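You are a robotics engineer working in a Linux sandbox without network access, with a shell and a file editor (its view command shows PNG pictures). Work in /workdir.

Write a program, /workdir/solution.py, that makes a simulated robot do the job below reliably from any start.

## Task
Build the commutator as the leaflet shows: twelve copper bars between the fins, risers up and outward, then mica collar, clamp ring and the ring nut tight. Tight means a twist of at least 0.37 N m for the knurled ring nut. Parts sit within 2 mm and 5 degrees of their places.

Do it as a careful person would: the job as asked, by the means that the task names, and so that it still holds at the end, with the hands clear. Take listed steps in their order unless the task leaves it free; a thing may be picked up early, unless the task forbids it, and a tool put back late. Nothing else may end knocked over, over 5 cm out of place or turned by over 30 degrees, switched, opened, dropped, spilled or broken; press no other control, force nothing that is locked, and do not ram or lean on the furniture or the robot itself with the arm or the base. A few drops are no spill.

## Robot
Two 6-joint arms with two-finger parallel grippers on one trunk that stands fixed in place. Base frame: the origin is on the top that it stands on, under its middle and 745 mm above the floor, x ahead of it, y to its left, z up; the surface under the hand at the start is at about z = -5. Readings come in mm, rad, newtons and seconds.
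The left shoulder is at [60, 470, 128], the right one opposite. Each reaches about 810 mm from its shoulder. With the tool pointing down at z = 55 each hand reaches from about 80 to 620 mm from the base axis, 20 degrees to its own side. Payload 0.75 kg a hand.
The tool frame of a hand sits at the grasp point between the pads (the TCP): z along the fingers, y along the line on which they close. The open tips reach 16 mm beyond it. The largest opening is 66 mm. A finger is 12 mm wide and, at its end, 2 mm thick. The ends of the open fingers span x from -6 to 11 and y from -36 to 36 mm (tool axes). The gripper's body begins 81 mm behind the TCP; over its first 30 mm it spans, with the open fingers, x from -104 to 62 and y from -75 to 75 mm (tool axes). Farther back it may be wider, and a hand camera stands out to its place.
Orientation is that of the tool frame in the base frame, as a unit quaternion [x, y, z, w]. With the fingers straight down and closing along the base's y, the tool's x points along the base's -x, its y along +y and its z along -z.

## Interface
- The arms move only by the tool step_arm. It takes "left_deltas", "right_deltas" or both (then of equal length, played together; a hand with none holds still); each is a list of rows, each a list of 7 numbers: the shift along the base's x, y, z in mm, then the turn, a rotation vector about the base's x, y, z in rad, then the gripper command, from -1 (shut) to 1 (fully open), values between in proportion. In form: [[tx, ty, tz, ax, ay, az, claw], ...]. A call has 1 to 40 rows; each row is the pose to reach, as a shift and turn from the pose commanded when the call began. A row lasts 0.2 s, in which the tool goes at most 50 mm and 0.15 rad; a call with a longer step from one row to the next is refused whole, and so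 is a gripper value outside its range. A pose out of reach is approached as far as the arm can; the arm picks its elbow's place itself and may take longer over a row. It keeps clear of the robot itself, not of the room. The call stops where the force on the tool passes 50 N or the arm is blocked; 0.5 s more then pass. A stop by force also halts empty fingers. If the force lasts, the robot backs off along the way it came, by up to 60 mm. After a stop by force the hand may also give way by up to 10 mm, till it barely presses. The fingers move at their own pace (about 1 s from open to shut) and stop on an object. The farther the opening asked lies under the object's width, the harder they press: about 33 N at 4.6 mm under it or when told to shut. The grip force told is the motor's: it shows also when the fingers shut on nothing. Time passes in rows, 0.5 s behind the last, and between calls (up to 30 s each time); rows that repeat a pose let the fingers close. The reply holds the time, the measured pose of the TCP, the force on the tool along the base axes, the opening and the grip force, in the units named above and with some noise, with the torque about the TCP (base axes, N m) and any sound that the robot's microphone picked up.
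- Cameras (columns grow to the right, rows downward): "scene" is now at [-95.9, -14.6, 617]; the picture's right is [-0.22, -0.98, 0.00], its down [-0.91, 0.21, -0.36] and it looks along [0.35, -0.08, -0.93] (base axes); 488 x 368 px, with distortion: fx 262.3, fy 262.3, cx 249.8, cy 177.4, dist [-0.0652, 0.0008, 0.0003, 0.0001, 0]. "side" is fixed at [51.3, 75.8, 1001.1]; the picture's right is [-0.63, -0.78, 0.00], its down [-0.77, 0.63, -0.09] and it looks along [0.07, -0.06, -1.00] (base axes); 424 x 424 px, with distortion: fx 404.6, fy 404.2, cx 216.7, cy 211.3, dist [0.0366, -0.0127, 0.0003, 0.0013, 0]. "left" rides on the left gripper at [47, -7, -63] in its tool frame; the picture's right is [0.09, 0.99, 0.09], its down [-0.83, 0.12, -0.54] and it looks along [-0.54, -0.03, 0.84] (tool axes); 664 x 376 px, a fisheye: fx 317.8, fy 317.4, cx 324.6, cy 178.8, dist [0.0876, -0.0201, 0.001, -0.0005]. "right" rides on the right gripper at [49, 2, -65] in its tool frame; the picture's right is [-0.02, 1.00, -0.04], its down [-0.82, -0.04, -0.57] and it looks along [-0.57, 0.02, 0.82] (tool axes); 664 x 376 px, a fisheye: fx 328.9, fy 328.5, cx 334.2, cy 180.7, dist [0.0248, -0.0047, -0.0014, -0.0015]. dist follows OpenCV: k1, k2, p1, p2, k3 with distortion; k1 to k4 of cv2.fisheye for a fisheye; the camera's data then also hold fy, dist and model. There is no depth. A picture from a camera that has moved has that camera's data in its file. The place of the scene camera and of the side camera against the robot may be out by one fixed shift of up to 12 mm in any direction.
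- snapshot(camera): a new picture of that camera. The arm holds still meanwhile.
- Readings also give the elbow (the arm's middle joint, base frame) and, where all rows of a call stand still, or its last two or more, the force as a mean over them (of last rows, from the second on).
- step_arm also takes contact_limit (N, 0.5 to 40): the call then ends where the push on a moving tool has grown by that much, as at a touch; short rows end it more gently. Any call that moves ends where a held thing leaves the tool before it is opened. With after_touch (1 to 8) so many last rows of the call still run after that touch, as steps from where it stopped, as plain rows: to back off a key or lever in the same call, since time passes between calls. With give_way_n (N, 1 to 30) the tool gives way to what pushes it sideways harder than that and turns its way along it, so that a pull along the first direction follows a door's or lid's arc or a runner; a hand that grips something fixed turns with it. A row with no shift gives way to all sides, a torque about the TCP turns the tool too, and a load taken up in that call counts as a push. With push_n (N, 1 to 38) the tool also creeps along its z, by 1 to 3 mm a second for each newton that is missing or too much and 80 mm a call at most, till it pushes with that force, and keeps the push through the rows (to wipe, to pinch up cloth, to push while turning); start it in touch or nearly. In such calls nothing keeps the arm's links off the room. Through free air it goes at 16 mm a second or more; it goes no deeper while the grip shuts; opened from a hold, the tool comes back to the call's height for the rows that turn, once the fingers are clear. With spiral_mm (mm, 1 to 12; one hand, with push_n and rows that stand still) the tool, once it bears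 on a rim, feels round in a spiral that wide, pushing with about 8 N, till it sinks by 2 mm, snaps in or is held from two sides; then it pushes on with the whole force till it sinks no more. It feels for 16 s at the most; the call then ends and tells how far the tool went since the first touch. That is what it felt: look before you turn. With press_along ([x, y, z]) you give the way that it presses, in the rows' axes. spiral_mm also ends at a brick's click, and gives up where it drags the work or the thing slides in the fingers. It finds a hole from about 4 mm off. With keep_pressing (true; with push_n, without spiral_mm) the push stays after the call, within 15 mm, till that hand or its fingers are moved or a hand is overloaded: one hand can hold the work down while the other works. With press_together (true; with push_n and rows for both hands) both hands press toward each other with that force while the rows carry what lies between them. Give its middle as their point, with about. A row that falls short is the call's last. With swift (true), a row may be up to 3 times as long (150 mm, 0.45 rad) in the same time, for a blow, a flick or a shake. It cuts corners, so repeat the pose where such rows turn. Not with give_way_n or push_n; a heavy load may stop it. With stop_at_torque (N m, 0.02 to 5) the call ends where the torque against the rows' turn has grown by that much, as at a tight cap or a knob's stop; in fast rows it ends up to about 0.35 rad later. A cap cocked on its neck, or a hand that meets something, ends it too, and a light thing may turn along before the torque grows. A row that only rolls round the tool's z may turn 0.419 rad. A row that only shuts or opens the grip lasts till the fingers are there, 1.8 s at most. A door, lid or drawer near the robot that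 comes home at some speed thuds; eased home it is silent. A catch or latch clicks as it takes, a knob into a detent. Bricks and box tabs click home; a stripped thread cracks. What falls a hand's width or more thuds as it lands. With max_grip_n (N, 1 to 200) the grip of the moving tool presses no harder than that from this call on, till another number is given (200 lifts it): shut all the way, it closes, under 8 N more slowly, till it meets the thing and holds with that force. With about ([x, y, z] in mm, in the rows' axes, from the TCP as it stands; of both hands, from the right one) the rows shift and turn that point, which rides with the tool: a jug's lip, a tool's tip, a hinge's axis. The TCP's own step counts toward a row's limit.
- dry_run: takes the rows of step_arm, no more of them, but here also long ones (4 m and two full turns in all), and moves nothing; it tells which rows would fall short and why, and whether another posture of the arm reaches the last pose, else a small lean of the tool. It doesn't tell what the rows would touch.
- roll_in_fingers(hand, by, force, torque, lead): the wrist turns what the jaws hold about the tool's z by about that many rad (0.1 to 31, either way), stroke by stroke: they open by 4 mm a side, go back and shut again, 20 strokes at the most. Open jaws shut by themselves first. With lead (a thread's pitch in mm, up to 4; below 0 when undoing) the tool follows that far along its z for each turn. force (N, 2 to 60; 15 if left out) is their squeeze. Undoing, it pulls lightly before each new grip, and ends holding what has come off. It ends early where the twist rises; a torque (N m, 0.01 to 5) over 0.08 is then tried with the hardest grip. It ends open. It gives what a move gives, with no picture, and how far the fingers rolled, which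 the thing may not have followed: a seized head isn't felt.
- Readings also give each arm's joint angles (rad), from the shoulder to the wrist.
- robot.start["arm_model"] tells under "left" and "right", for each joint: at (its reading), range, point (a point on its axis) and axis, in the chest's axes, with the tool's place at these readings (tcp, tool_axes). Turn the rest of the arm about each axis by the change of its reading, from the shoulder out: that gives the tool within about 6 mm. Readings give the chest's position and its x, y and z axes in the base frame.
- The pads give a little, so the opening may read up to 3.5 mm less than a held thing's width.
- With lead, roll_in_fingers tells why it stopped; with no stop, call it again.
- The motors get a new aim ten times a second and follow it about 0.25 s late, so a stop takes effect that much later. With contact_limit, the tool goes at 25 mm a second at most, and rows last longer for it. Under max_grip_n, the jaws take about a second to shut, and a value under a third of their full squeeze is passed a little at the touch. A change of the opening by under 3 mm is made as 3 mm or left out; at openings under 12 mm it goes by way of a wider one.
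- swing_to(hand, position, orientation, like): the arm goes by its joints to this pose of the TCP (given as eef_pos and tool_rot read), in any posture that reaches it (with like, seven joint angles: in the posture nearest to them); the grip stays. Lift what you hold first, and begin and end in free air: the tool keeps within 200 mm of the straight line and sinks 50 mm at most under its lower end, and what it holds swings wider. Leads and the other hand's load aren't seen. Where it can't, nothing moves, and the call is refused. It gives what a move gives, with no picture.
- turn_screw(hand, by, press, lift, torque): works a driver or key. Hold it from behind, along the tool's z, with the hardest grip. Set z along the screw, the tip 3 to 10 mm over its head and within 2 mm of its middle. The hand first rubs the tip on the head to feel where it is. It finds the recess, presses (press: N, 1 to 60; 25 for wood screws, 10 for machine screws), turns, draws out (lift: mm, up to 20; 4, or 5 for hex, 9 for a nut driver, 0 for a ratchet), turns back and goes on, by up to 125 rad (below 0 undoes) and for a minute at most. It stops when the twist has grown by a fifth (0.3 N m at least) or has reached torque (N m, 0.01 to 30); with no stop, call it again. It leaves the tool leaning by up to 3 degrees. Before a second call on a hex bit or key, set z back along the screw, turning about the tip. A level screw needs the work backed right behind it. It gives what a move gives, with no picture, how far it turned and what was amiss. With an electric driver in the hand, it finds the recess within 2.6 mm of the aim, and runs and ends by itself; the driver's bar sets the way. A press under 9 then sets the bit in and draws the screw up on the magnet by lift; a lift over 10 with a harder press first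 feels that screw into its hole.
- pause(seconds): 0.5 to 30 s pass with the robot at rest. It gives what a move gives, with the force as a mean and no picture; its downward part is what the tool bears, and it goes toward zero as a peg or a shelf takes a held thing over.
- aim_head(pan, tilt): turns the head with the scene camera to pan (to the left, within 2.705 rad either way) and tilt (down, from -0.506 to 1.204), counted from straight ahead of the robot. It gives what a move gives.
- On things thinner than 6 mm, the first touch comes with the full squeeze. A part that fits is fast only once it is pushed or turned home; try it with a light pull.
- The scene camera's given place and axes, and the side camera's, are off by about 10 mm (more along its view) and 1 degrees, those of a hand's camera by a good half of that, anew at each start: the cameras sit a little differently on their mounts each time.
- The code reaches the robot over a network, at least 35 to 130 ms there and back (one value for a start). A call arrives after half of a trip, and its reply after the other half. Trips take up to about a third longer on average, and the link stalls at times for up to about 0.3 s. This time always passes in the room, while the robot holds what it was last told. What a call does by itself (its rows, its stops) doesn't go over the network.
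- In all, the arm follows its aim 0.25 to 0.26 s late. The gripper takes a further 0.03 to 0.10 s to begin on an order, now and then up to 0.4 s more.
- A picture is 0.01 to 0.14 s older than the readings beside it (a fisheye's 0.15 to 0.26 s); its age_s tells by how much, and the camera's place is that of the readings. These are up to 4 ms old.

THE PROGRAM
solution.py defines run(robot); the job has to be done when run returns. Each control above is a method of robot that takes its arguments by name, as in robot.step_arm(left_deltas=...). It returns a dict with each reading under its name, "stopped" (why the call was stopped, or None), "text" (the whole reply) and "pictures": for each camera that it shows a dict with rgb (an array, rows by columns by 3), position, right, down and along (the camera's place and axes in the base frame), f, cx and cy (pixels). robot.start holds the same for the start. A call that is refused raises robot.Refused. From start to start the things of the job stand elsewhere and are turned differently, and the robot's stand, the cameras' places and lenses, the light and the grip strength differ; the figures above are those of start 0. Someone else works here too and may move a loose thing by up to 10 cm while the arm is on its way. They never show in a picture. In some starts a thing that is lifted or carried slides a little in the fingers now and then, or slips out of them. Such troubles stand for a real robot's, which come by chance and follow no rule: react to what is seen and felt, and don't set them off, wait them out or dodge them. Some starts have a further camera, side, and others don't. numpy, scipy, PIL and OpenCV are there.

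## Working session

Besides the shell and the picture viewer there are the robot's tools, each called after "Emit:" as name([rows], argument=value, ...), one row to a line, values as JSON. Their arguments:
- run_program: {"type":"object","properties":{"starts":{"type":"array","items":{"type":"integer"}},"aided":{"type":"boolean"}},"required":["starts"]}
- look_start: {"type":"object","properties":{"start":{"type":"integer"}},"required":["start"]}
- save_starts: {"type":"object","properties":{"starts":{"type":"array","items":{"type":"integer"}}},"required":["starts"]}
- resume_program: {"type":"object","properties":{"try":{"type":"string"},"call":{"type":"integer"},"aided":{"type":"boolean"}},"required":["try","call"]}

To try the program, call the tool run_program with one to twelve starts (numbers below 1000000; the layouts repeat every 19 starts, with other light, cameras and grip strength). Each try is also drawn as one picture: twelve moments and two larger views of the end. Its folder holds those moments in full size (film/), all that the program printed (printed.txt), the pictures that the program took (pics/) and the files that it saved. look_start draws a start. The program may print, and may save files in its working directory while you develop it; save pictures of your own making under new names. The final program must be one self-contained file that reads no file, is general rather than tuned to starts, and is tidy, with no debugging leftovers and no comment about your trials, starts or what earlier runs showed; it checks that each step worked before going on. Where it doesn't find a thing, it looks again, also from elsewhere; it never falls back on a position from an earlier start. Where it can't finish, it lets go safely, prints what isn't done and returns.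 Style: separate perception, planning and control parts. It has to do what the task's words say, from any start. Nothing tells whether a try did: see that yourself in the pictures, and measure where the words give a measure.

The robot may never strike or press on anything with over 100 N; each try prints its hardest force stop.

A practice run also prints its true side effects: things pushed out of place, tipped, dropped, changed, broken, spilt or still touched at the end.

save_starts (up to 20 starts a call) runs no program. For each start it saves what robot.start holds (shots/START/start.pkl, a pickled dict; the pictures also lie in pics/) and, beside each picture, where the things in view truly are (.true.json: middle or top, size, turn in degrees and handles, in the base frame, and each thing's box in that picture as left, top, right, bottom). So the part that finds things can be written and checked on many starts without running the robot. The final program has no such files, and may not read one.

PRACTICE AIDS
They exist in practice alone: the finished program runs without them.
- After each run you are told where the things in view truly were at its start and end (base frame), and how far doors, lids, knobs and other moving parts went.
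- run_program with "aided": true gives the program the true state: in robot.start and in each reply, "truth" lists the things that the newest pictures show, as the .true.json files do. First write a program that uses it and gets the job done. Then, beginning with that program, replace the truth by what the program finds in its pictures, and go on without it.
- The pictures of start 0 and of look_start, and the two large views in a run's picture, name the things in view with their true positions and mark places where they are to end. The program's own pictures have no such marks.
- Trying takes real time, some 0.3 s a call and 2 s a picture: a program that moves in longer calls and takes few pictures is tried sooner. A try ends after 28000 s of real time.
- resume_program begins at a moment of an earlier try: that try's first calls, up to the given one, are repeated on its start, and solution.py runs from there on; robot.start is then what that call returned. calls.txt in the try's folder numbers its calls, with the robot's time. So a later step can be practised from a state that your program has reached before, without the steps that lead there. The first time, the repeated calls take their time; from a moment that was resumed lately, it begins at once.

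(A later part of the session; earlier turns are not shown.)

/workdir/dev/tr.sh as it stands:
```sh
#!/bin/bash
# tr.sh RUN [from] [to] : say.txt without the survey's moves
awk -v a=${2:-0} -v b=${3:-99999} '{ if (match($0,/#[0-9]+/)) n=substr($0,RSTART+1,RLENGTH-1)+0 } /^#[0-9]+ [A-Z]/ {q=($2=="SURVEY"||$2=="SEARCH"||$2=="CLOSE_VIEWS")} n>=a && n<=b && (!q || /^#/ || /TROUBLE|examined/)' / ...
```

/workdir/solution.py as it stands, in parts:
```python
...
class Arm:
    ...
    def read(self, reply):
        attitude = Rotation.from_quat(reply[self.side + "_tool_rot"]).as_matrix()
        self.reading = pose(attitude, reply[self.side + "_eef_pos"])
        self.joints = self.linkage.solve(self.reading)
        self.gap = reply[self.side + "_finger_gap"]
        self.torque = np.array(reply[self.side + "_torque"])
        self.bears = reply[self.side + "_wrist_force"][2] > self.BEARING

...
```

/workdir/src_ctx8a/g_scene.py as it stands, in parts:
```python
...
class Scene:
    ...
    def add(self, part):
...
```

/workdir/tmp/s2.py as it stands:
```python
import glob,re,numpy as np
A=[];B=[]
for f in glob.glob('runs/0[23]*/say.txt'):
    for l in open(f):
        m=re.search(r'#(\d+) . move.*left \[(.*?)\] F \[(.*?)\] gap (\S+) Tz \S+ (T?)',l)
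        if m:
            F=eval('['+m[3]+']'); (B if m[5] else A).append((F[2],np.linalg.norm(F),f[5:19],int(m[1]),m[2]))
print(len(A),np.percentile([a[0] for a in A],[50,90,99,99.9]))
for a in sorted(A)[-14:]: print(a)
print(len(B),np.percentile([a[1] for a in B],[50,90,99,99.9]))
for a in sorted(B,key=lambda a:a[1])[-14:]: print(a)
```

Emit:
run_program(starts=[38011,38015,45001,45002,45003,45004,45005,45006,45007,45008,45009,45010])

```text
start 38011: the program ran to its end; ended at 1396 s after 585 calls; force stops 0; side effects: none; picture: runs/035_start38011/film.png
truly, at the start (base frame, mm): copper bar middle [30.0, 199.0, 22.0], turned -1.0 degrees; copper bar middle [29.0, 156.0, 22.0], turned -1.0 degrees; copper bar middle [28.0, 113.0, 22.0], turned -10.0 degrees; copper bar middle [98.0, 198.0, 22.0], turned -1.0 degrees; copper bar middle [97.0, 154.0, 22.0], turned 2.0 degrees; copper bar middle [96.0, 110.0, 22.0], turned -1.0 degrees; copper bar middle [78.0, -188.0, 22.0], turned 3.0 degrees; copper bar middle [80.0, -232.0, 22.0], turned 3.0 degrees; copper bar middle [83.0, -275.0, 22.0], turned 3.0 degrees; copper bar middle [146.0, -184.0, 22.0], turned 3.0 degrees; copper bar middle [148.0, -228.0, 22.0], turned 3.0 degrees; copper bar middle [150.0, -272.0, 22.0], turned -9.0 degrees; mica collar middle [292.0, -150.0, 2.0], turned -110.0 degrees; steel clamp ring middle [262.0, 132.0, 4.0], turned -54.0 degrees; knurled ring nut middle [292.0, -263.0, -2.0], turned -101.0 degrees; leaflet middle [514.0, 33.0, 125.0], turned -88.0 degrees
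truly, at the end (base frame, mm): copper bar middle [206.0, 18.0, 40.0], turned 88.0 degrees; copper bar middle [169.0, -2.0, 40.0], turned 148.0 degrees; copper bar middle [247.0, -25.0, 40.0], turned -1.0 degrees; copper bar middle [242.0, -4.0, 40.0], turned 29.0 degrees; copper bar middle [226.0, 12.0, 40.0], turned 59.0 degrees; copper bar middle [184.0, 13.0, 40.0], turned 118.0 degrees; copper bar middle [168.0, -44.0, 40.0], turned -151.0 degrees; copper bar middle [183.0, -60.0, 40.0], turned -121.0 degrees; copper bar middle [162.0, -22.0, 40.0], turned 179.0 degrees; copper bar middle [204.0, -66.0, 40.0], turned -91.0 degrees; copper bar middle [225.0, -61.0, 40.0], turned -62.0 degrees; copper bar middle [241.0, -45.0, 40.0], turned -32.0 degrees; mica collar middle [204.0, -24.0, 60.0], turned -86.0 degrees; steel clamp ring middle [204.0, -25.0, 64.0], turned -57.0 degrees; knurled ring nut middle [205.0, -24.0, 82.0], turned -113.0 degrees; pocket block middle [110.0, -230.0, 1.0], turned -87.0 degrees
trouble #84 stopped in row 4 (left hand): the held thing left the tool; the commanded pose is now the 
twist 0.59
Done: twelve bars, the collar and the clamp ring are fitted, and the ring nut is tight.
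cpu 121 MB 241

start 38015: the program ran to its end; ended at 1107 s after 488 calls; force stops 0; side effects: none; picture: runs/035_start38015/film.png
truly, at the start (base frame, mm): copper bar middle [144.0, 319.0, 31.0], turned 9.0 degrees; copper bar middle [152.0, 275.0, 31.0], turned 9.0 degrees; copper bar middle [159.0, 231.0, 31.0], turned -2.0 degrees; copper bar middle [213.0, 331.0, 31.0], turned 9.0 degrees; copper bar middle [221.0, 286.0, 31.0], turned 9.0 degrees; copper bar middle [228.0, 242.0, 31.0], turned 12.0 degrees; copper bar middle [236.0, -147.0, 31.0], turned -14.0 degrees; copper bar middle [225.0, -191.0, 31.0], turned -14.0 degrees; copper bar middle [214.0, -234.0, 31.0], turned -20.0 degrees; copper bar middle [304.0, -163.0, 31.0], turned -23.0 degrees; copper bar middle [292.0, -208.0, 31.0], turned -14.0 degrees; copper bar middle [281.0, -251.0, 31.0], turned -14.0 degrees; mica collar middle [316.0, 218.0, 10.0], turned -110.0 degrees; steel clamp ring middle [351.0, -91.0, 12.0], turned -98.0 degrees; knurled ring nut middle [380.0, -219.0, 6.0], turned -86.0 degrees; pocket block middle [181.0, 280.0, 9.0], turned -81.0 degrees
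truly, at the end (base frame, mm): copper bar middle [262.0, 90.0, 49.0], turned 100.0 degrees; copper bar middle [242.0, 81.0, 49.0], turned 129.0 degrees; copper bar middle [229.0, 63.0, 49.0], turned 159.0 degrees; copper bar middle [302.0, 75.0, 49.0], turned 39.0 degrees; copper bar middle [284.0, 89.0, 49.0], turned 70.0 degrees; copper bar middle [312.0, 55.0, 49.0], turned 9.0 degrees; copper bar middle [254.0, 7.0, 49.0], turned -110.0 degrees; copper bar middle [235.0, 20.0, 49.0], turned -140.0 degrees; copper bar middle [226.0, 41.0, 49.0], turned -171.0 degrees; copper bar middle [309.0, 33.0, 49.0], turned -20.0 degrees; copper bar middle [296.0, 14.0, 49.0], turned -51.0 degrees; copper bar middle [276.0, 5.0, 49.0], turned -81.0 degrees; mica collar middle [268.0, 48.0, 70.0], turned -101.0 degrees; steel clamp ring middle [268.0, 49.0, 74.0], turned -111.0 degrees; knurled ring nut middle [269.0, 48.0, 92.0], turned 66.0 degrees; pocket block middle [181.0, 280.0, 9.0], turned -81.0 degrees
twist 0.64
Done: twelve bars, the collar and the clamp ring are fitted, and the ring nut is tight.
cpu 60 MB 238

start 45001: the program ran to its end; ended at 1195 s after 523 calls; force stops 0; side effects: none; picture: runs/035_start45001/film.png
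truly, at the start (base frame, mm): copper bar middle [121.0, 251.0, 22.0], turned 8.0 degrees; copper bar middle [127.0, 209.0, 22.0], turned 20.0 degrees; copper bar middle [133.0, 166.0, 22.0], turned 14.0 degrees; copper bar middle [187.0, 260.0, 22.0], turned 8.0 degrees; copper bar middle [193.0, 218.0, 22.0], turned 8.0 degrees; copper bar middle [198.0, 175.0, 22.0], turned 8.0 degrees; copper bar middle [157.0, -76.0, 22.0], turned 8.0 degrees; copper bar middle [163.0, -118.0, 22.0], turned 8.0 degrees; copper bar middle [169.0, -161.0, 22.0], turned 8.0 degrees; copper bar middle [223.0, -67.0, 22.0], turned 8.0 degrees; copper bar middle [229.0, -109.0, 22.0], turned 8.0 degrees; copper bar middle [235.0, -151.0, 22.0], turned 8.0 degrees; mica collar middle [363.0, -240.0, 2.0], turned 18.0 degrees; steel clamp ring middle [353.0, -47.0, 4.0], turned -77.0 degrees; knurled ring nut middle [353.0, 145.0, -1.0], turned -98.0 degrees; leaflet middle [510.0, 134.0, 131.0], turned -80.0 degrees
truly, at the end (base frame, mm): copper bar middle [189.0, 104.0, 39.0], turned 98.0 degrees; copper bar middle [169.0, 96.0, 39.0], turned 127.0 degrees; copper bar middle [157.0, 79.0, 39.0], turned 157.0 degrees; copper bar middle [235.0, 69.0, 39.0], turned 9.0 degrees; copper bar middle [227.0, 89.0, 39.0], turned 39.0 degrees; copper bar middle [210.0, 102.0, 39.0], turned 68.0 degrees; copper bar middle [163.0, 39.0, 39.0], turned -142.0 degrees; copper bar middle [154.0, 58.0, 39.0], turned -173.0 degrees; copper bar middle [179.0, 25.0, 39.0], turned -111.0 degrees; copper bar middle [200.0, 23.0, 39.0], turned -81.0 degrees; copper bar middle [220.0, 31.0, 39.0], turned -52.0 degrees; copper bar middle [233.0, 48.0, 39.0], turned -22.0 degrees; mica collar middle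 [195.0, 64.0, 59.0], turned -108.0 degrees; steel clamp ring middle [195.0, 65.0, 63.0], turned -92.0 degrees; knurled ring nut middle [195.0, 63.0, 81.0], turned 98.0 degrees; leaflet middle [510.0, 134.0, 131.0], turned -80.0 degrees
trouble #382 a ring nut is not where it was seen
twist 0.74
Done: twelve bars, the collar and the clamp ring are fitted, and the ring nut is tight.
cpu 73 MB 239

start 45002: the program ran to its end; ended at 1218 s after 508 calls; force stops 0; side effects: none; picture: runs/035_start45002/film.png
truly, at the start (base frame, mm): copper bar middle [171.0, 156.0, 29.0], turned -18.0 degrees; copper bar middle [157.0, 113.0, 29.0], turned -18.0 degrees; copper bar middle [143.0, 70.0, 29.0], turned -7.0 degrees; copper bar middle [237.0, 134.0, 29.0], turned -18.0 degrees; copper bar middle [223.0, 91.0, 29.0], turned -18.0 degrees; copper bar middle [209.0, 48.0, 29.0], turned -22.0 degrees; copper bar middle [193.0, -248.0, 29.0], turned 23.0 degrees; copper bar middle [211.0, -290.0, 29.0], turned 23.0 degrees; copper bar middle [229.0, -331.0, 29.0], turned 23.0 degrees; copper bar middle [257.0, -221.0, 29.0], turned 23.0 degrees; copper bar middle [275.0, -262.0, 29.0], turned 23.0 degrees; copper bar middle [293.0, -303.0, 29.0], turned 14.0 degrees; mica collar middle [428.0, 177.0, 8.0], turned -109.0 degrees; steel clamp ring middle [424.0, -208.0, 10.0], turned -88.0 degrees; knurled ring nut middle [348.0, -349.0, 4.0], turned -144.0 degrees; pocket block middle [185.0, 104.0, 7.0], turned -108.0 degrees
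truly, at the end (base frame, mm): copper bar middle [329.0, -20.0, 47.0], turned 83.0 degrees; copper bar middle [290.0, -37.0, 47.0], turned 143.0 degrees; copper bar middle [281.0, -58.0, 47.0], turned 173.0 degrees; copper bar middle [350.0, -28.0, 47.0], turned 54.0 degrees; copper bar middle [307.0, -24.0, 47.0], turned 113.0 degrees; copper bar middle [364.0, -46.0, 47.0], turned 23.0 degrees; copper bar middle [284.0, -80.0, 47.0], turned -157.0 degrees; copper bar middle [298.0, -98.0, 47.0], turned -127.0 degrees; copper bar middle [358.0, -89.0, 47.0], turned -37.0 degrees; copper bar middle [319.0, -106.0, 47.0], turned -97.0 degrees; copper bar middle [341.0, -103.0, 47.0], turned -66.0 degrees; copper bar middle [367.0, -68.0, 47.0], turned -7.0 degrees; mica collar middle [325.0, -64.0, 68.0], turned -71.0 degrees; steel clamp ring middle [324.0, -63.0, 72.0], turned 152.0 degrees; knurled ring nut middle [324.0, -63.0, 90.0], turned 112.0 degrees; pocket block middle [238.0, -278.0, 7.0], turned -67.0 degrees
twist 0.57
Done: twelve bars, the collar and the clamp ring are fitted, and the ring nut is tight.
cpu 67 MB 239

start 45003: the program ran to its end; ended at 1147 s after 494 calls; force stops 0; side effects: none; picture: runs/035_start45003/film.png
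truly, at the start (base frame, mm): copper bar middle [30.0, 199.0, 22.0], turned -1.0 degrees; copper bar middle [29.0, 156.0, 22.0], turned -1.0 degrees; copper bar middle [28.0, 113.0, 22.0], turned -10.0 degrees; copper bar middle [98.0, 198.0, 22.0], turned -1.0 degrees; copper bar middle [97.0, 154.0, 22.0], turned 2.0 degrees; copper bar middle [96.0, 110.0, 22.0], turned -1.0 degrees; copper bar middle [78.0, -188.0, 22.0], turned 3.0 degrees; copper bar middle [80.0, -232.0, 22.0], turned 3.0 degrees; copper bar middle [83.0, -275.0, 22.0], turned 3.0 degrees; copper bar middle [146.0, -184.0, 22.0], turned 3.0 degrees; copper bar middle [148.0, -228.0, 22.0], turned 3.0 degrees; copper bar middle [150.0, -272.0, 22.0], turned -9.0 degrees; mica collar middle [292.0, -151.0, 2.0], turned -110.0 degrees; steel clamp ring middle [262.0, 132.0, 4.0], turned -54.0 degrees; knurled ring nut middle [292.0, -263.0, -2.0], turned -101.0 degrees; leaflet middle [514.0, 33.0, 125.0], turned -88.0 degrees
truly, at the end (base frame, mm): copper bar middle [205.0, 18.0, 40.0], turned 89.0 degrees; copper bar middle [184.0, 13.0, 40.0], turned 118.0 degrees; copper bar middle [168.0, -2.0, 40.0], turned 148.0 degrees; copper bar middle [242.0, -4.0, 40.0], turned 28.0 degrees; copper bar middle [226.0, 12.0, 40.0], turned 59.0 degrees; copper bar middle [247.0, -25.0, 40.0], turned -1.0 degrees; copper bar middle [168.0, -44.0, 40.0], turned -151.0 degrees; copper bar middle [183.0, -59.0, 40.0], turned -122.0 degrees; copper bar middle [162.0, -23.0, 40.0], turned 179.0 degrees; copper bar middle [204.0, -66.0, 40.0], turned -92.0 degrees; copper bar middle [225.0, -61.0, 40.0], turned -62.0 degrees; copper bar middle [240.0, -46.0, 40.0], turned -32.0 degrees; mica collar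 middle [205.0, -24.0, 60.0], turned -89.0 degrees; steel clamp ring middle [205.0, -23.0, 64.0], turned -57.0 degrees; knurled ring nut middle [205.0, -24.0, 82.0], turned -113.0 degrees; pocket block middle [109.0, -230.0, 1.0], turned -87.0 degrees
twist 0.66
Done: twelve bars, the collar and the clamp ring are fitted, and the ring nut is tight.
cpu 67 MB 237

start 45004: the program ran to its end; ended at 1652 s after 671 calls; force stops 0; side effects: none; picture: runs/035_start45004/film.png
truly, at the start (base frame, mm): copper bar middle [247.0, 161.0, 23.0], turned -47.0 degrees; copper bar middle [216.0, 132.0, 23.0], turned -47.0 degrees; copper bar middle [184.0, 103.0, 23.0], turned -47.0 degrees; copper bar middle [292.0, 112.0, 23.0], turned -37.0 degrees; copper bar middle [261.0, 83.0, 23.0], turned -47.0 degrees; copper bar middle [230.0, 54.0, 23.0], turned -47.0 degrees; copper bar middle [181.0, -195.0, 23.0], turned 15.0 degrees; copper bar middle [192.0, -237.0, 23.0], turned 15.0 degrees; copper bar middle [203.0, -278.0, 23.0], turned 15.0 degrees; copper bar middle [245.0, -178.0, 23.0], turned 24.0 degrees; copper bar middle [256.0, -220.0, 23.0], turned 15.0 degrees; copper bar middle [267.0, -261.0, 23.0], turned 14.0 degrees; mica collar middle [335.0, -196.0, 3.0], turned -85.0 degrees; steel clamp ring middle [448.0, 29.0, 5.0], turned 6.0 degrees; knurled ring nut middle [281.0, -405.0, -1.0], turned -91.0 degrees; pocket block middle [219.0, -229.0, 2.0], turned -75.0 degrees
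truly, at the end (base frame, mm): copper bar middle [308.0, -43.0, 40.0], turned 58.0 degrees; copper bar middle [267.0, -41.0, 40.0], turned 117.0 degrees; copper bar middle [245.0, -75.0, 40.0], turned 178.0 degrees; copper bar middle [323.0, -58.0, 40.0], turned 26.0 degrees; copper bar middle [288.0, -36.0, 40.0], turned 87.0 degrees; copper bar middle [251.0, -55.0, 40.0], turned 147.0 degrees; copper bar middle [249.0, -96.0, 40.0], turned -152.0 degrees; copper bar middle [264.0, -112.0, 40.0], turned -122.0 degrees; copper bar middle [327.0, -79.0, 40.0], turned -3.0 degrees; copper bar middle [284.0, -118.0, 40.0], turned -93.0 degrees; copper bar middle [305.0, -114.0, 40.0], turned -63.0 degrees; copper bar middle [321.0, -100.0, 40.0], turned -33.0 degrees; mica collar middle [286.0, -78.0, 60.0], turned -86.0 degrees; steel clamp ring middle [286.0, -78.0, 64.0], turned -86.0 degrees; knurled ring nut middle [286.0, -77.0, 81.0], turned -167.0 degrees; pocket block middle [220.0, -229.0, 2.0], turned -75.0 degrees
trouble #153 stopped in row 7 (left hand): the held thing left the tool; the commanded pose is now the 
trouble #399 stopped in row 5 (right hand): the held thing left the tool; the commanded pose is now the
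twist 0.58
Done: twelve bars, the collar and the clamp ring are fitted, and the ring nut is tight.
cpu 156 MB 247

start 45005: the program ran to its end; ended at 1141 s after 489 calls; force stops 0; side effects: none; picture: runs/035_start45005/film.png
truly, at the start (base frame, mm): copper bar middle [-3.0, 201.0, 23.0], turned 19.0 degrees; copper bar middle [11.0, 161.0, 23.0], turned 29.0 degrees; copper bar middle [24.0, 121.0, 23.0], turned 6.0 degrees; copper bar middle [60.0, 222.0, 23.0], turned 19.0 degrees; copper bar middle [73.0, 182.0, 23.0], turned 31.0 degrees; copper bar middle [87.0, 142.0, 23.0], turned 19.0 degrees; copper bar middle [200.0, -149.0, 23.0], turned -8.0 degrees; copper bar middle [194.0, -191.0, 23.0], turned -8.0 degrees; copper bar middle [188.0, -233.0, 23.0], turned -8.0 degrees; copper bar middle [265.0, -158.0, 23.0], turned -8.0 degrees; copper bar middle [259.0, -200.0, 23.0], turned -8.0 degrees; copper bar middle [253.0, -242.0, 23.0], turned -8.0 degrees; mica collar middle [242.0, 239.0, 3.0], turned -133.0 degrees; steel clamp ring middle [370.0, -130.0, 5.0], turned -81.0 degrees; knurled ring nut middle [218.0, -334.0, 0.0], turned -93.0 degrees; leaflet middle [531.0, 49.0, 119.0], turned -80.0 degrees
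truly, at the end (base frame, mm): copper bar middle [193.0, 28.0, 40.0], turned 127.0 degrees; copper bar middle [177.0, -9.0, 40.0], turned -173.0 degrees; copper bar middle [180.0, 12.0, 40.0], turned 158.0 degrees; copper bar middle [234.0, 33.0, 40.0], turned 67.0 degrees; copper bar middle [250.0, 20.0, 40.0], turned 38.0 degrees; copper bar middle [213.0, 36.0, 40.0], turned 97.0 degrees; copper bar middle [202.0, -41.0, 40.0], turned -113.0 degrees; copper bar middle [223.0, -45.0, 40.0], turned -83.0 degrees; copper bar middle [186.0, -28.0, 40.0], turned -143.0 degrees; copper bar middle [259.0, 1.0, 40.0], turned 8.0 degrees; copper bar middle [256.0, -20.0, 40.0], turned -23.0 degrees; copper bar middle [242.0, -37.0, 40.0], turned -54.0 degrees; mica collar middle [218.0, -4.0, 60.0], turned -171.0 degrees; steel clamp ring middle [218.0, -4.0, 64.0], turned -97.0 degrees; knurled ring nut middle [218.0, -4.0, 81.0], turned 40.0 degrees; pocket block middle [221.0, -195.0, 2.0], turned -98.0 degrees
twist 0.61
Done: twelve bars, the collar and the clamp ring are fitted, and the ring nut is tight.
cpu 64 MB 239

start 45006: the program ran to its end; ended at 1329 s after 574 calls; force stops 0; side effects: none; picture: runs/035_start45006/film.png
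truly, at the start (base frame, mm): copper bar middle [98.0, 124.0, 21.0], turned -6.0 degrees; copper bar middle [93.0, 81.0, 21.0], turned -6.0 degrees; copper bar middle [89.0, 39.0, 21.0], turned -6.0 degrees; copper bar middle [164.0, 117.0, 21.0], turned -6.0 degrees; copper bar middle [160.0, 75.0, 21.0], turned -6.0 degrees; copper bar middle [156.0, 32.0, 21.0], turned -1.0 degrees; copper bar middle [148.0, -174.0, 21.0], turned -22.0 degrees; copper bar middle [137.0, -215.0, 21.0], turned -15.0 degrees; copper bar middle [126.0, -257.0, 21.0], turned -15.0 degrees; copper bar middle [212.0, -191.0, 21.0], turned -15.0 degrees; copper bar middle [201.0, -233.0, 21.0], turned -23.0 degrees; copper bar middle [190.0, -274.0, 21.0], turned -15.0 degrees; mica collar middle [317.0, -218.0, 1.0], turned -75.0 degrees; steel clamp ring middle [316.0, 196.0, 3.0], turned -165.0 degrees; knurled ring nut middle [231.0, -342.0, -3.0], turned -56.0 degrees; leaflet middle [511.0, 10.0, 120.0], turned -91.0 degrees
truly, at the end (base frame, mm): copper bar middle [286.0, -34.0, 38.0], turned 32.0 degrees; copper bar middle [229.0, -22.0, 38.0], turned 122.0 degrees; copper bar middle [292.0, -55.0, 38.0], turned 2.0 degrees; copper bar middle [270.0, -19.0, 38.0], turned 62.0 degrees; copper bar middle [249.0, -15.0, 38.0], turned 92.0 degrees; copper bar middle [214.0, -37.0, 38.0], turned 152.0 degrees; copper bar middle [215.0, -79.0, 38.0], turned -148.0 degrees; copper bar middle [231.0, -93.0, 38.0], turned -117.0 degrees; copper bar middle [209.0, -58.0, 38.0], turned -178.0 degrees; copper bar middle [251.0, -98.0, 38.0], turned -88.0 degrees; copper bar middle [272.0, -91.0, 38.0], turned -59.0 degrees; copper bar middle [287.0, -76.0, 38.0], turned -28.0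 degrees; mica collar middle [251.0, -57.0, 58.0], turned -54.0 degrees; steel clamp ring middle [251.0, -57.0, 62.0], turned 171.0 degrees; knurled ring nut middle [250.0, -56.0, 79.0], turned 78.0 degrees; pocket block middle [164.0, -223.0, 0.0], turned -105.0 degrees
trouble #405 a ring nut is not where it was seen
twist 0.61
Done: twelve bars, the collar and the clamp ring are fitted, and the ring nut is tight.
cpu 69 MB 238

start 45007: the program ran to its end; ended at 1075 s after 474 calls; force stops 0; side effects: none; picture: runs/035_start45007/film.png
truly, at the start (base frame, mm): copper bar middle [145.0, 319.0, 31.0], turned 9.0 degrees; copper bar middle [152.0, 275.0, 31.0], turned 9.0 degrees; copper bar middle [159.0, 231.0, 31.0], turned -2.0 degrees; copper bar middle [213.0, 331.0, 31.0], turned 9.0 degrees; copper bar middle [221.0, 286.0, 31.0], turned 9.0 degrees; copper bar middle [228.0, 242.0, 31.0], turned 12.0 degrees; copper bar middle [235.0, -147.0, 31.0], turned -14.0 degrees; copper bar middle [225.0, -191.0, 31.0], turned -14.0 degrees; copper bar middle [214.0, -234.0, 31.0], turned -20.0 degrees; copper bar middle [303.0, -164.0, 31.0], turned -25.0 degrees; copper bar middle [292.0, -208.0, 31.0], turned -14.0 degrees; copper bar middle [281.0, -251.0, 31.0], turned -14.0 degrees; mica collar middle [316.0, 218.0, 10.0], turned -110.0 degrees; steel clamp ring middle [351.0, -91.0, 12.0], turned -98.0 degrees; knurled ring nut middle [380.0, -219.0, 6.0], turned -86.0 degrees; pocket block middle [181.0, 280.0, 9.0], turned -81.0 degrees
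truly, at the end (base frame, mm): copper bar middle [262.0, 90.0, 49.0], turned 99.0 degrees; copper bar middle [242.0, 81.0, 49.0], turned 129.0 degrees; copper bar middle [229.0, 63.0, 49.0], turned 159.0 degrees; copper bar middle [302.0, 75.0, 49.0], turned 40.0 degrees; copper bar middle [284.0, 88.0, 49.0], turned 69.0 degrees; copper bar middle [311.0, 55.0, 49.0], turned 9.0 degrees; copper bar middle [254.0, 8.0, 49.0], turned -110.0 degrees; copper bar middle [235.0, 20.0, 49.0], turned -141.0 degrees; copper bar middle [226.0, 41.0, 49.0], turned -170.0 degrees; copper bar middle [310.0, 33.0, 49.0], turned -21.0 degrees; copper bar middle [296.0, 14.0, 49.0], turned -51.0 degrees; copper bar middle [276.0, 5.0, 49.0], turned -81.0 degrees; mica collar middle [269.0, 48.0, 70.0], turned -101.0 degrees; steel clamp ring middle [269.0, 49.0, 74.0], turned -112.0 degrees; knurled ring nut middle [269.0, 48.0, 92.0], turned 66.0 degrees; pocket block middle [180.0, 280.0, 9.0], turned -81.0 degrees
twist 0.62
Done: twelve bars, the collar and the clamp ring are fitted, and the ring nut is tight.
cpu 64 MB 239

start 45008: the program ran to its end; ended at 1103 s after 493 calls; force stops 0; side effects: none; picture: runs/035_start45008/film.png
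truly, at the start (base frame, mm): copper bar middle [209.0, 205.0, 23.0], turned -5.0 degrees; copper bar middle [199.0, 165.0, 23.0], turned -14.0 degrees; copper bar middle [189.0, 124.0, 23.0], turned -14.0 degrees; copper bar middle [272.0, 189.0, 23.0], turned -14.0 degrees; copper bar middle [262.0, 149.0, 23.0], turned -14.0 degrees; copper bar middle [252.0, 109.0, 23.0], turned -14.0 degrees; copper bar middle [165.0, -195.0, 23.0], turned 48.0 degrees; copper bar middle [196.0, -223.0, 23.0], turned 48.0 degrees; copper bar middle [227.0, -251.0, 23.0], turned 48.0 degrees; copper bar middle [209.0, -147.0, 23.0], turned 48.0 degrees; copper bar middle [240.0, -175.0, 23.0], turned 48.0 degrees; copper bar middle [270.0, -202.0, 23.0], turned 36.0 degrees; mica collar middle [387.0, 143.0, 4.0], turned -104.0 degrees; steel clamp ring middle [397.0, -149.0, 6.0], turned -112.0 degrees; knurled ring nut middle [421.0, -246.0, 1.0], turned -76.0 degrees; pocket block middle [226.0, 158.0, 3.0], turned -104.0 degrees
truly, at the end (base frame, mm): copper bar middle [278.0, 13.0, 40.0], turned 98.0 degrees; copper bar middle [259.0, 5.0, 40.0], turned 128.0 degrees; copper bar middle [246.0, -11.0, 40.0], turned 157.0 degrees; copper bar middle [323.0, -21.0, 40.0], turned 8.0 degrees; copper bar middle [315.0, -2.0, 40.0], turned 39.0 degrees; copper bar middle [298.0, 11.0, 40.0], turned 68.0 degrees; copper bar middle [243.0, -32.0, 40.0], turned -172.0 degrees; copper bar middle [268.0, -64.0, 40.0], turned -111.0 degrees; copper bar middle [307.0, -58.0, 40.0], turned -52.0 degrees; copper bar middle [252.0, -51.0, 40.0], turned -142.0 degrees; copper bar middle [288.0, -66.0, 40.0], turned -82.0 degrees; copper bar middle [320.0, -41.0, 40.0], turned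 -22.0 degrees; mica collar middle [283.0, -26.0, 59.0], turned 39.0 degrees; steel clamp ring middle [283.0, -26.0, 63.0], turned -150.0 degrees; knurled ring nut middle [283.0, -26.0, 80.0], turned -169.0 degrees; pocket block middle [214.0, -202.0, 3.0], turned -42.0 degrees
twist 0.59
Done: twelve bars, the collar and the clamp ring are fitted, and the ring nut is tight.
cpu 66 MB 237

start 45009: the program ran to its end; ended at 1346 s after 564 calls; force stops 0; side effects: none; picture: runs/035_start45009/film.png
truly, at the start (base frame, mm): copper bar middle [148.0, 180.0, 22.0], turned 10.0 degrees; copper bar middle [156.0, 138.0, 22.0], turned 10.0 degrees; copper bar middle [163.0, 96.0, 22.0], turned 10.0 degrees; copper bar middle [213.0, 192.0, 22.0], turned 10.0 degrees; copper bar middle [221.0, 150.0, 22.0], turned 10.0 degrees; copper bar middle [228.0, 108.0, 22.0], turned 10.0 degrees; copper bar middle [233.0, -196.0, 22.0], turned 33.0 degrees; copper bar middle [256.0, -232.0, 22.0], turned 33.0 degrees; copper bar middle [280.0, -268.0, 22.0], turned 41.0 degrees; copper bar middle [289.0, -160.0, 22.0], turned 33.0 degrees; copper bar middle [312.0, -196.0, 22.0], turned 27.0 degrees; copper bar middle [335.0, -232.0, 22.0], turned 33.0 degrees; mica collar middle [447.0, -24.0, 2.0], turned -57.0 degrees; steel clamp ring middle [405.0, 162.0, 4.0], turned -89.0 degrees; knurled ring nut middle [402.0, -126.0, -1.0], turned -72.0 degrees; pocket block middle [280.0, -217.0, 1.0], turned -57.0 degrees
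truly, at the end (base frame, mm): copper bar middle [298.0, 47.0, 39.0], turned 101.0 degrees; copper bar middle [279.0, 37.0, 39.0], turned 130.0 degrees; copper bar middle [267.0, 20.0, 39.0], turned 159.0 degrees; copper bar middle [336.0, 33.0, 39.0], turned 41.0 degrees; copper bar middle [319.0, 45.0, 39.0], turned 71.0 degrees; copper bar middle [345.0, 13.0, 39.0], turned 10.0 degrees; copper bar middle [265.0, -1.0, 39.0], turned -171.0 degrees; copper bar middle [291.0, -32.0, 39.0], turned -109.0 degrees; copper bar middle [274.0, -20.0, 39.0], turned -141.0 degrees; copper bar middle [312.0, -34.0, 39.0], turned -80.0 degrees; copper bar middle [331.0, -25.0, 39.0], turned -51.0 degrees; copper bar middle [344.0, -8.0, 39.0], turned -20.0 degrees; mica collar middle [305.0, 6.0, 58.0], turned -160.0 degrees; steel clamp ring middle [305.0, 6.0, 62.0], turned -56.0 degrees; knurled ring nut middle [305.0, 6.0, 80.0], turned -6.0 degrees; pocket block middle [279.0, -218.0, 1.0], turned -57.0 degrees
trouble #285 stopped in row 4 (right hand): the held thing left the tool; the commanded pose is now the
twist 0.58
Done: twelve bars, the collar and the clamp ring are fitted, and the ring nut is tight.
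cpu 108 MB 247

start 45010: the program ran to its end; ended at 1104 s after 473 calls; force stops 0; side effects: none; picture: runs/035_start45010/film.png
truly, at the start (base frame, mm): copper bar middle [269.0, 242.0, 21.0], turned -17.0 degrees; copper bar middle [257.0, 201.0, 21.0], turned -25.0 degrees; copper bar middle [244.0, 158.0, 21.0], turned -17.0 degrees; copper bar middle [335.0, 223.0, 21.0], turned -17.0 degrees; copper bar middle [322.0, 180.0, 21.0], turned -29.0 degrees; copper bar middle [310.0, 138.0, 21.0], turned -17.0 degrees; copper bar middle [178.0, -162.0, 21.0], turned -29.0 degrees; copper bar middle [157.0, -200.0, 21.0], turned -24.0 degrees; copper bar middle [136.0, -239.0, 21.0], turned -29.0 degrees; copper bar middle [238.0, -195.0, 21.0], turned -29.0 degrees; copper bar middle [217.0, -233.0, 21.0], turned -27.0 degrees; copper bar middle [196.0, -272.0, 21.0], turned -29.0 degrees; mica collar middle [412.0, 108.0, 0.0], turned -76.0 degrees; steel clamp ring middle [400.0, -151.0, 2.0], turned -90.0 degrees; knurled ring nut middle [390.0, -247.0, -3.0], turned -152.0 degrees; leaflet middle [587.0, -58.0, 115.0], turned -102.0 degrees
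truly, at the end (base frame, mm): copper bar middle [266.0, 56.0, 38.0], turned 110.0 degrees; copper bar middle [239.0, 22.0, 38.0], turned 172.0 degrees; copper bar middle [248.0, 42.0, 38.0], turned 140.0 degrees; copper bar middle [321.0, 31.0, 38.0], turned 22.0 degrees; copper bar middle [307.0, 49.0, 38.0], turned 52.0 degrees; copper bar middle [287.0, 58.0, 38.0], turned 80.0 degrees; copper bar middle [254.0, -18.0, 38.0], turned -129.0 degrees; copper bar middle [296.0, -24.0, 38.0], turned -69.0 degrees; copper bar middle [241.0, 0.0, 38.0], turned -158.0 degrees; copper bar middle [323.0, 9.0, 38.0], turned -9.0 degrees; copper bar middle [313.0, -11.0, 38.0], turned -39.0 degrees; copper bar middle [274.0, -26.0, 38.0], turned -99.0 degrees; mica collar middle [281.0, 16.0, 59.0], turned -41.0 degrees; steel clamp ring middle [282.0, 17.0, 63.0], turned -10.0 degrees; knurled ring nut middle [281.0, 16.0, 81.0], turned 103.0 degrees; pocket block middle [284.0, 192.0, -1.0], turned -107.0 degrees
twist 0.72
Done: twelve bars, the collar and the clamp ring are fitted, and the ring nut is tight.
cpu 65 MB 237
```

```bash
cd /workdir && dev/mk.sh final && awk 'length>120' solution.py | wc -l; grep -nE "print\(|open\(|pickle|truth|import |sleep" solution.py; grep -niE "trial|\brun [0-9]|start [0-9]|earlier|debug|TODO" solution.py; python - <<'E'
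import ast,collections,re
src=open('solution.py').read(); t=ast.parse(src); words=collections.Counter(re.findall(r'\w+',src))
names=set()
for n in ast.walk(t):
    if isinstance(n,(ast.FunctionDef,ast.ClassDef)): names.add(n.name)
    elif isinstance(n,ast.Name) and isinstance(n.ctx,ast.Store): names.add(n.id)
    elif isinstance(n,ast.Attribute) and isinstance(n.ctx,ast.Store): names.add(n.attr)
print('once:',[n for n in names if words[n]<2])
for f in ast.walk(t):
    if isinstance(f,ast.FunctionDef):
        st={n.id for n in ast.walk(f) if isinstance(n,ast.Name) and isinstance(n.ctx,ast.Store)}|{a.arg for a in f.args.args}
        ld={n.id for n in ast.walk(f) if isinstance(n,ast.Name) and isinstance(n.ctx,ast.Load)}
        if st-ld-{'_','self','cls'}: print(f.name,st-ld)
E
sed -n 1,20p solution.py; sed -n 110,194p src/g_scene.py
```

```text
2002 solution.py
0
5:import contextlib
6:import copy
7:import itertools
9:import cv2
10:import numpy as np
11:from scipy.optimize import least_squares, linear_sum_assignment
12:from scipy.spatial import ConvexHull
13:from scipy.spatial.transform import Rotation
2000:        print(f"Not done: {builder.undone()} ({obstacle}).")
2002:        print("Done: twelve bars, the collar and the clamp ring are fitted, and the ring nut is tight.")
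once: ['run']
"""Builds the commutator: twelve bars, the mica collar, the clamp ring and the ring nut.

Lengths are in mm, angles in rad, and a pose is a 4 x 4 matrix.
"""
import contextlib
import copy
import itertools

import cv2
import numpy as np
from scipy.optimize import least_squares, linear_sum_assignment
from scipy.spatial import ConvexHull
from scipy.spatial.transform import Rotation

# ======================================================================================
# Geometry
# ======================================================================================

DEG = np.pi / 180
X, Y, Z = np.eye(3)
        found = []
        for kind in filter(self.seats, KINDS):
            attitudes = [turn(Z, angle) for angle in np.arange(24 if kind is Bar else 1) * 15 * DEG]
            places = self.candidates(kind, looks, attitudes, Bar.POCKET_FLOOR if kind is Bar else 0)
            found += [self.judged(kind, place, looks) for place in places]
        self.loose = []
        for part in sorted(found, key=lambda part: -part.score):
            apart = all(length(part.place[:2, 3] - other.place[:2, 3]) > 0.8 * (part.kind.RADIUS + other.kind.RADIUS)
                        for other in self.loose)
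            if self.lacks(part.kind) and apart and part.score > Fit.SOUND:
                self.loose.append(Part(part.kind, upright(part.place), part.score))
        self.note_racks()

    def note_racks(self):
        """The racks lie round the bars' feet and between them."""
        feet = [apply(part.place, X * Bar.INNER / 2)[:2] for part in filter(self.in_rack, self.loose)]
        for a, b in itertools.combinations_with_replacement(feet, 2):
            if length(a - b) < 90:
                self.block((a + b) / 2)

    def block(self, spot):
        """Notes that a rack, or something like it, stands on this spot of the table."""
        top = self.table + (Bar.POCKET + Bar.POCKET_FLOOR) * self.scale
        self.racks = np.vstack([self.racks, [*spot, Bar.RACK_MARGIN * self.scale, top]])

    # ------------------------------------------------------------------------------ parts that have fallen

    def landing(self, spot):
        """About where a part first lands that falls over this spot of the table."""
        obstacles = self.obstacles()
        under = length(obstacles[:, :2] - spot) < obstacles[:, 2] - Hub.SHAFT
        return np.r_[spot, obstacles[under, 3].max(initial=self.table) + 15]

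    def stray_copper(self, looks):
        """(score, point) where the looks agree on copper that belongs to no known bar."""
        points = grid((X, 330, 8), (Y, 540, 8), (Z, 40, 10)) + [270, 0, self.table + 50]
        bars = [(self.resting[Bar], part.place) for part in self.fitted + self.loose if part.kind is Bar]
        votes, voters = sum(np.array(look.votes(Bar.COLOUR, points, bars)) for look in looks)
        heat, found = votes / (voters + 1), []
        while heat.max() > 0.3 and len(found) < 12:
            away = length(points - points[heat.argmax()])
            found.append((heat.max(), np.average(points, 0, np.maximum(heat - 0.7 * heat.max(), 0) * (away < 35))))
            heat[away < 40] = 0
        return found

    def stray_rings(self, kind, looks):
        """(score, point) where the looks show something like a round part, either way up and at any height."""
        attitudes = [np.eye(4), shift(z=kind.HEIGHT * self.scale) @ turn(X, np.pi)]
        parts = [self.judged(kind, place, looks, 0.15) for height in (0, 14, 66)
                 for place in self.candidates(kind, looks, attitudes, height)]
        found = [(2 * part.score, shift(*part.middle)) for part in parts
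                 if all(length(part.middle - other.middle) > 20 for other in self.loose)]
        return [(score, frame[:3, 3]) for score, frame in distinct(found, 25)]

    def suspects(self, kind, looks, near):
        """Points where a missing part may lie, the likeliest first."""
        found = self.stray_copper(looks) if kind is Bar else self.stray_rings(kind, looks)
        return [point for _, point in sorted(found, key=lambda suspect: length(suspect[1] - near) / 1000 - suspect[0])]

    def identify(self, kind, looks, point):
        """The part as close looks show it at about that point, however it lies.

        It scores nothing if it is already known, or if it would reach into the table or another thing.
        """
        attitudes = all_attitudes(12 if kind is Bar else 1)
        places = [shift(*point) @ attitude @ shift(*-kind.middle()) for attitude in attitudes]
        things = [thing for thing in self.things() if length(thing[1][:3, 3] - point) < 120]
        doubt = np.array([4, 4, 4, 0.15, 0.15, 0.25 if kind is Bar else 0.001])
        fit = tumble(looks, self.shapes[kind], places, doubt, things)
        part = Part(kind, fit.frame, fit.score)
        if kind is Nut and lean(part.place) > np.pi / 2:
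            part.place = part.place @ shift(z=Nut.HEIGHT * self.scale) @ turn(X, np.pi)
        points = apply(part.place, self.shapes[kind].points)
        part.score *= all(length(part.middle - other.middle) > 10 for other in self.loose)
        part.score *= self.clearances(points)[1].min(initial=points[:, 2].min() - self.table) > -5
        return part

    def add(self, part):
        seats = [seat for seat in self.seats(part.kind) if part.sits_on(seat)]
        if seats:
            self.fitted.append(Part(part.kind, seats[0]))
        else:
            self.loose.append(part)
```

```bash
cd /workdir && for r in 035_start38011 035_start45004 035_start45009; do echo $r; dev/tr.sh $r | grep -E "RESCUE|TROUBLE|HAND_OVER|SEEK" | cut -c1-130; done; sed -i "s#runs/0\[23\]\*#runs/035*#" tmp/s2.py; python tmp/s2.py | cut -c1-110 | sed -n '1p;12,16p;26,30p'; dev/tr.sh 032_start38000 186 197; dev/tr.sh 032_start38000 258 266
```

```text
035_start38011
TROUBLE stopped in row 4 (left hand): the held thing left the tool; the commanded pose is now the measured one
#87 SEEK copper bar
 plan left 3.58 [36.1 111.8 8.2 -29.5 -15.9 -1.3] lean 36 tilt 30 slant 34 width 18.6 34 roll 2.38 RESCUE
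035_start45004
TROUBLE stopped in row 7 (left hand): the held thing left the tool; the commanded pose is now the measured one
#156 SEEK copper bar
TROUBLE stopped in row 5 (right hand): the held thing left the tool; the commanded pose is now the measured one
#402 SEEK copper bar
 plan right 8.43 [196.1 -269.6 16.5 17.7 -54.5 18.5] lean 88 tilt 105 slant 22 width 15.5 31 roll -0.25 RESCUE
#468 HAND_OVER
035_start45009
TROUBLE stopped in row 4 (right hand): the held thing left the tool; the commanded pose is now the measured one
#288 SEEK copper bar
2325 [-1.4  3.1  4.   4.5]
(4.5, np.float64(4.54972526643093), '035_start45008', 288, ' 0.   0.6  0.  -0.1 -0.2  0.2')
(4.5, np.float64(4.7812132351527685), '035_start45004', 309, '-0.2  1.4 -1.   0.1 -0.1  0.2')
(4.9, np.float64(5.23545604508337), '035_start45002', 191, ' 0.2  0.4  0.3  0.1  0.1 -0. ')
(10.2, np.float64(12.350303639992015), '035_start45006', 462, '-1.  -1.5 -1.3 -0.2  0.1 -0.1')
744 [ 4.62006237 13.25982645 17.50909544 19.06812181]
(-1.4, np.float64(18.331393836803574), '035_start45002', 177, '-0.8 -0.6  1.5 -0.1  0.2 -0.3')
(-2.8, np.float64(18.33902941815624), '035_start45007', 278, ' 1.2  1.5 -0.2  0.4 -0.3 -0. ')
(-4.0, np.float64(18.852055590836773), '035_start45002', 111, ' 1.9 -1.1  0.1 -0.6 -0.2  0.2')
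(-4.2, np.float64(19.02340663498523), '035_start45002', 178, '-0.3 -2.1  0.5 -0.6  0.  -0.3')
(18.1, np.float64(19.197395656703023), '035_start45004', 465, ' 0.6 -0.6 -3.5 -0.  -0.1 -0.1')
#186 SUSPECTS copper bar 
 [[196.0, 136.0, 6.0], [194.0, 139.0, 47.0], [167.0, 193.0, 11.0], [221.0, 32.0, 28.0], [132.0, 224.0, 6.0]]
#186 IDENTIFY copper bar 
 tumble 0.53 [207.1 110.2 2.3 -13.2 55.8 13.2] lean 90
#186 CHOOSE copper bar 
 plan left 6.23 [207.1 110.2 2.3 -13.2 55.8 13.2] lean 90 tilt 105 slant 22 width 15.5 31 roll -0.14 RESCUE
#186 TAKE 
 #189 l move [187.5 112.1 44.5] left [0.1 -1.4 1.2 -0.1 0. -0.4] F [0.5, -1.8, 2.8] gap 35.7 
 #190 find 386 score 0.70 sight 164 [207. 110.9 1.4 -13.3 55.7 13.4] vs exp [-0.2 0.9 0.6 -0.4 -0.2 0.1]
 #191 l move [191. 118.9 25.9] left [-1.3 0.2 0.7 -0.4 -0. -0.] F [-0.2, -1.2, 3.5] gap 30.9 
 #192 find 386 score 0.65 sight 164 [206.9 110.3 2.1 -13. 55.8 13.5] vs exp [-0. -0.7 -0.5 -1.3 -0.1 0.8]
 #193 l move [194. 123.7 11.4] left [2.4 4. -5. 0.8 0.2 0.4] F [-0.7, -8.3, 0.8] gap 30.9 T
TROUBLE something keeps the fingers from a copper bar
#193 FREE
#193 RELEASE 
 #195 grip [39.] gap 38.7 pad [192.3 125.4 6.3]
 #196 l move [187. 113.6 36.8] left [0.9 -0.3 -1.6 0.1 -0.2 0.1] F [-0.3, -0.1, -5.0] gap 38.7 
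#196 SEEK copper bar
#196 SURVEY
 #260 l move [190. 102.1 44.3] left [0.9 -1.1 1.1 -0.2 -0.1 0.1] F [-0.3, 0.4, 1.9] gap 35.7 
 #261 find 386 score 0.69 sight 158 [207.4 111. 0.5 -13.5 55.7 13.3] vs exp [0. 1.8 0.8 0.8 -0.1 -0.2]
 #262 l move [193.8 108.7 24.9] left [-0.8 1.3 -1. 0.2 0.1 0.3] F [-0.1, -1.5, 3.0] gap 30.9 
 #263 l move [193.8 108.7 24.9] left [0.1 1.3 -0.6 0.2 0. -0.] F [-0.3, -1.6, 2.0] gap 30.9 
 #264 find 386 score 0.70 sight 169 [207.3 110.9 0.1 -13.6 55.6 13.2] vs exp [-0.2 0.3 -0.1 0.6 0.1 0.]
 #265 l move [196.7 113.9 9.8] left [-0.1 7.5 -7. 1.7 0.6 0.5] F [-1.3, -2.4, 9.9] gap 30.9 T
TROUBLE something keeps the fingers from a copper bar
#265 FREE
#265 RELEASE 
```

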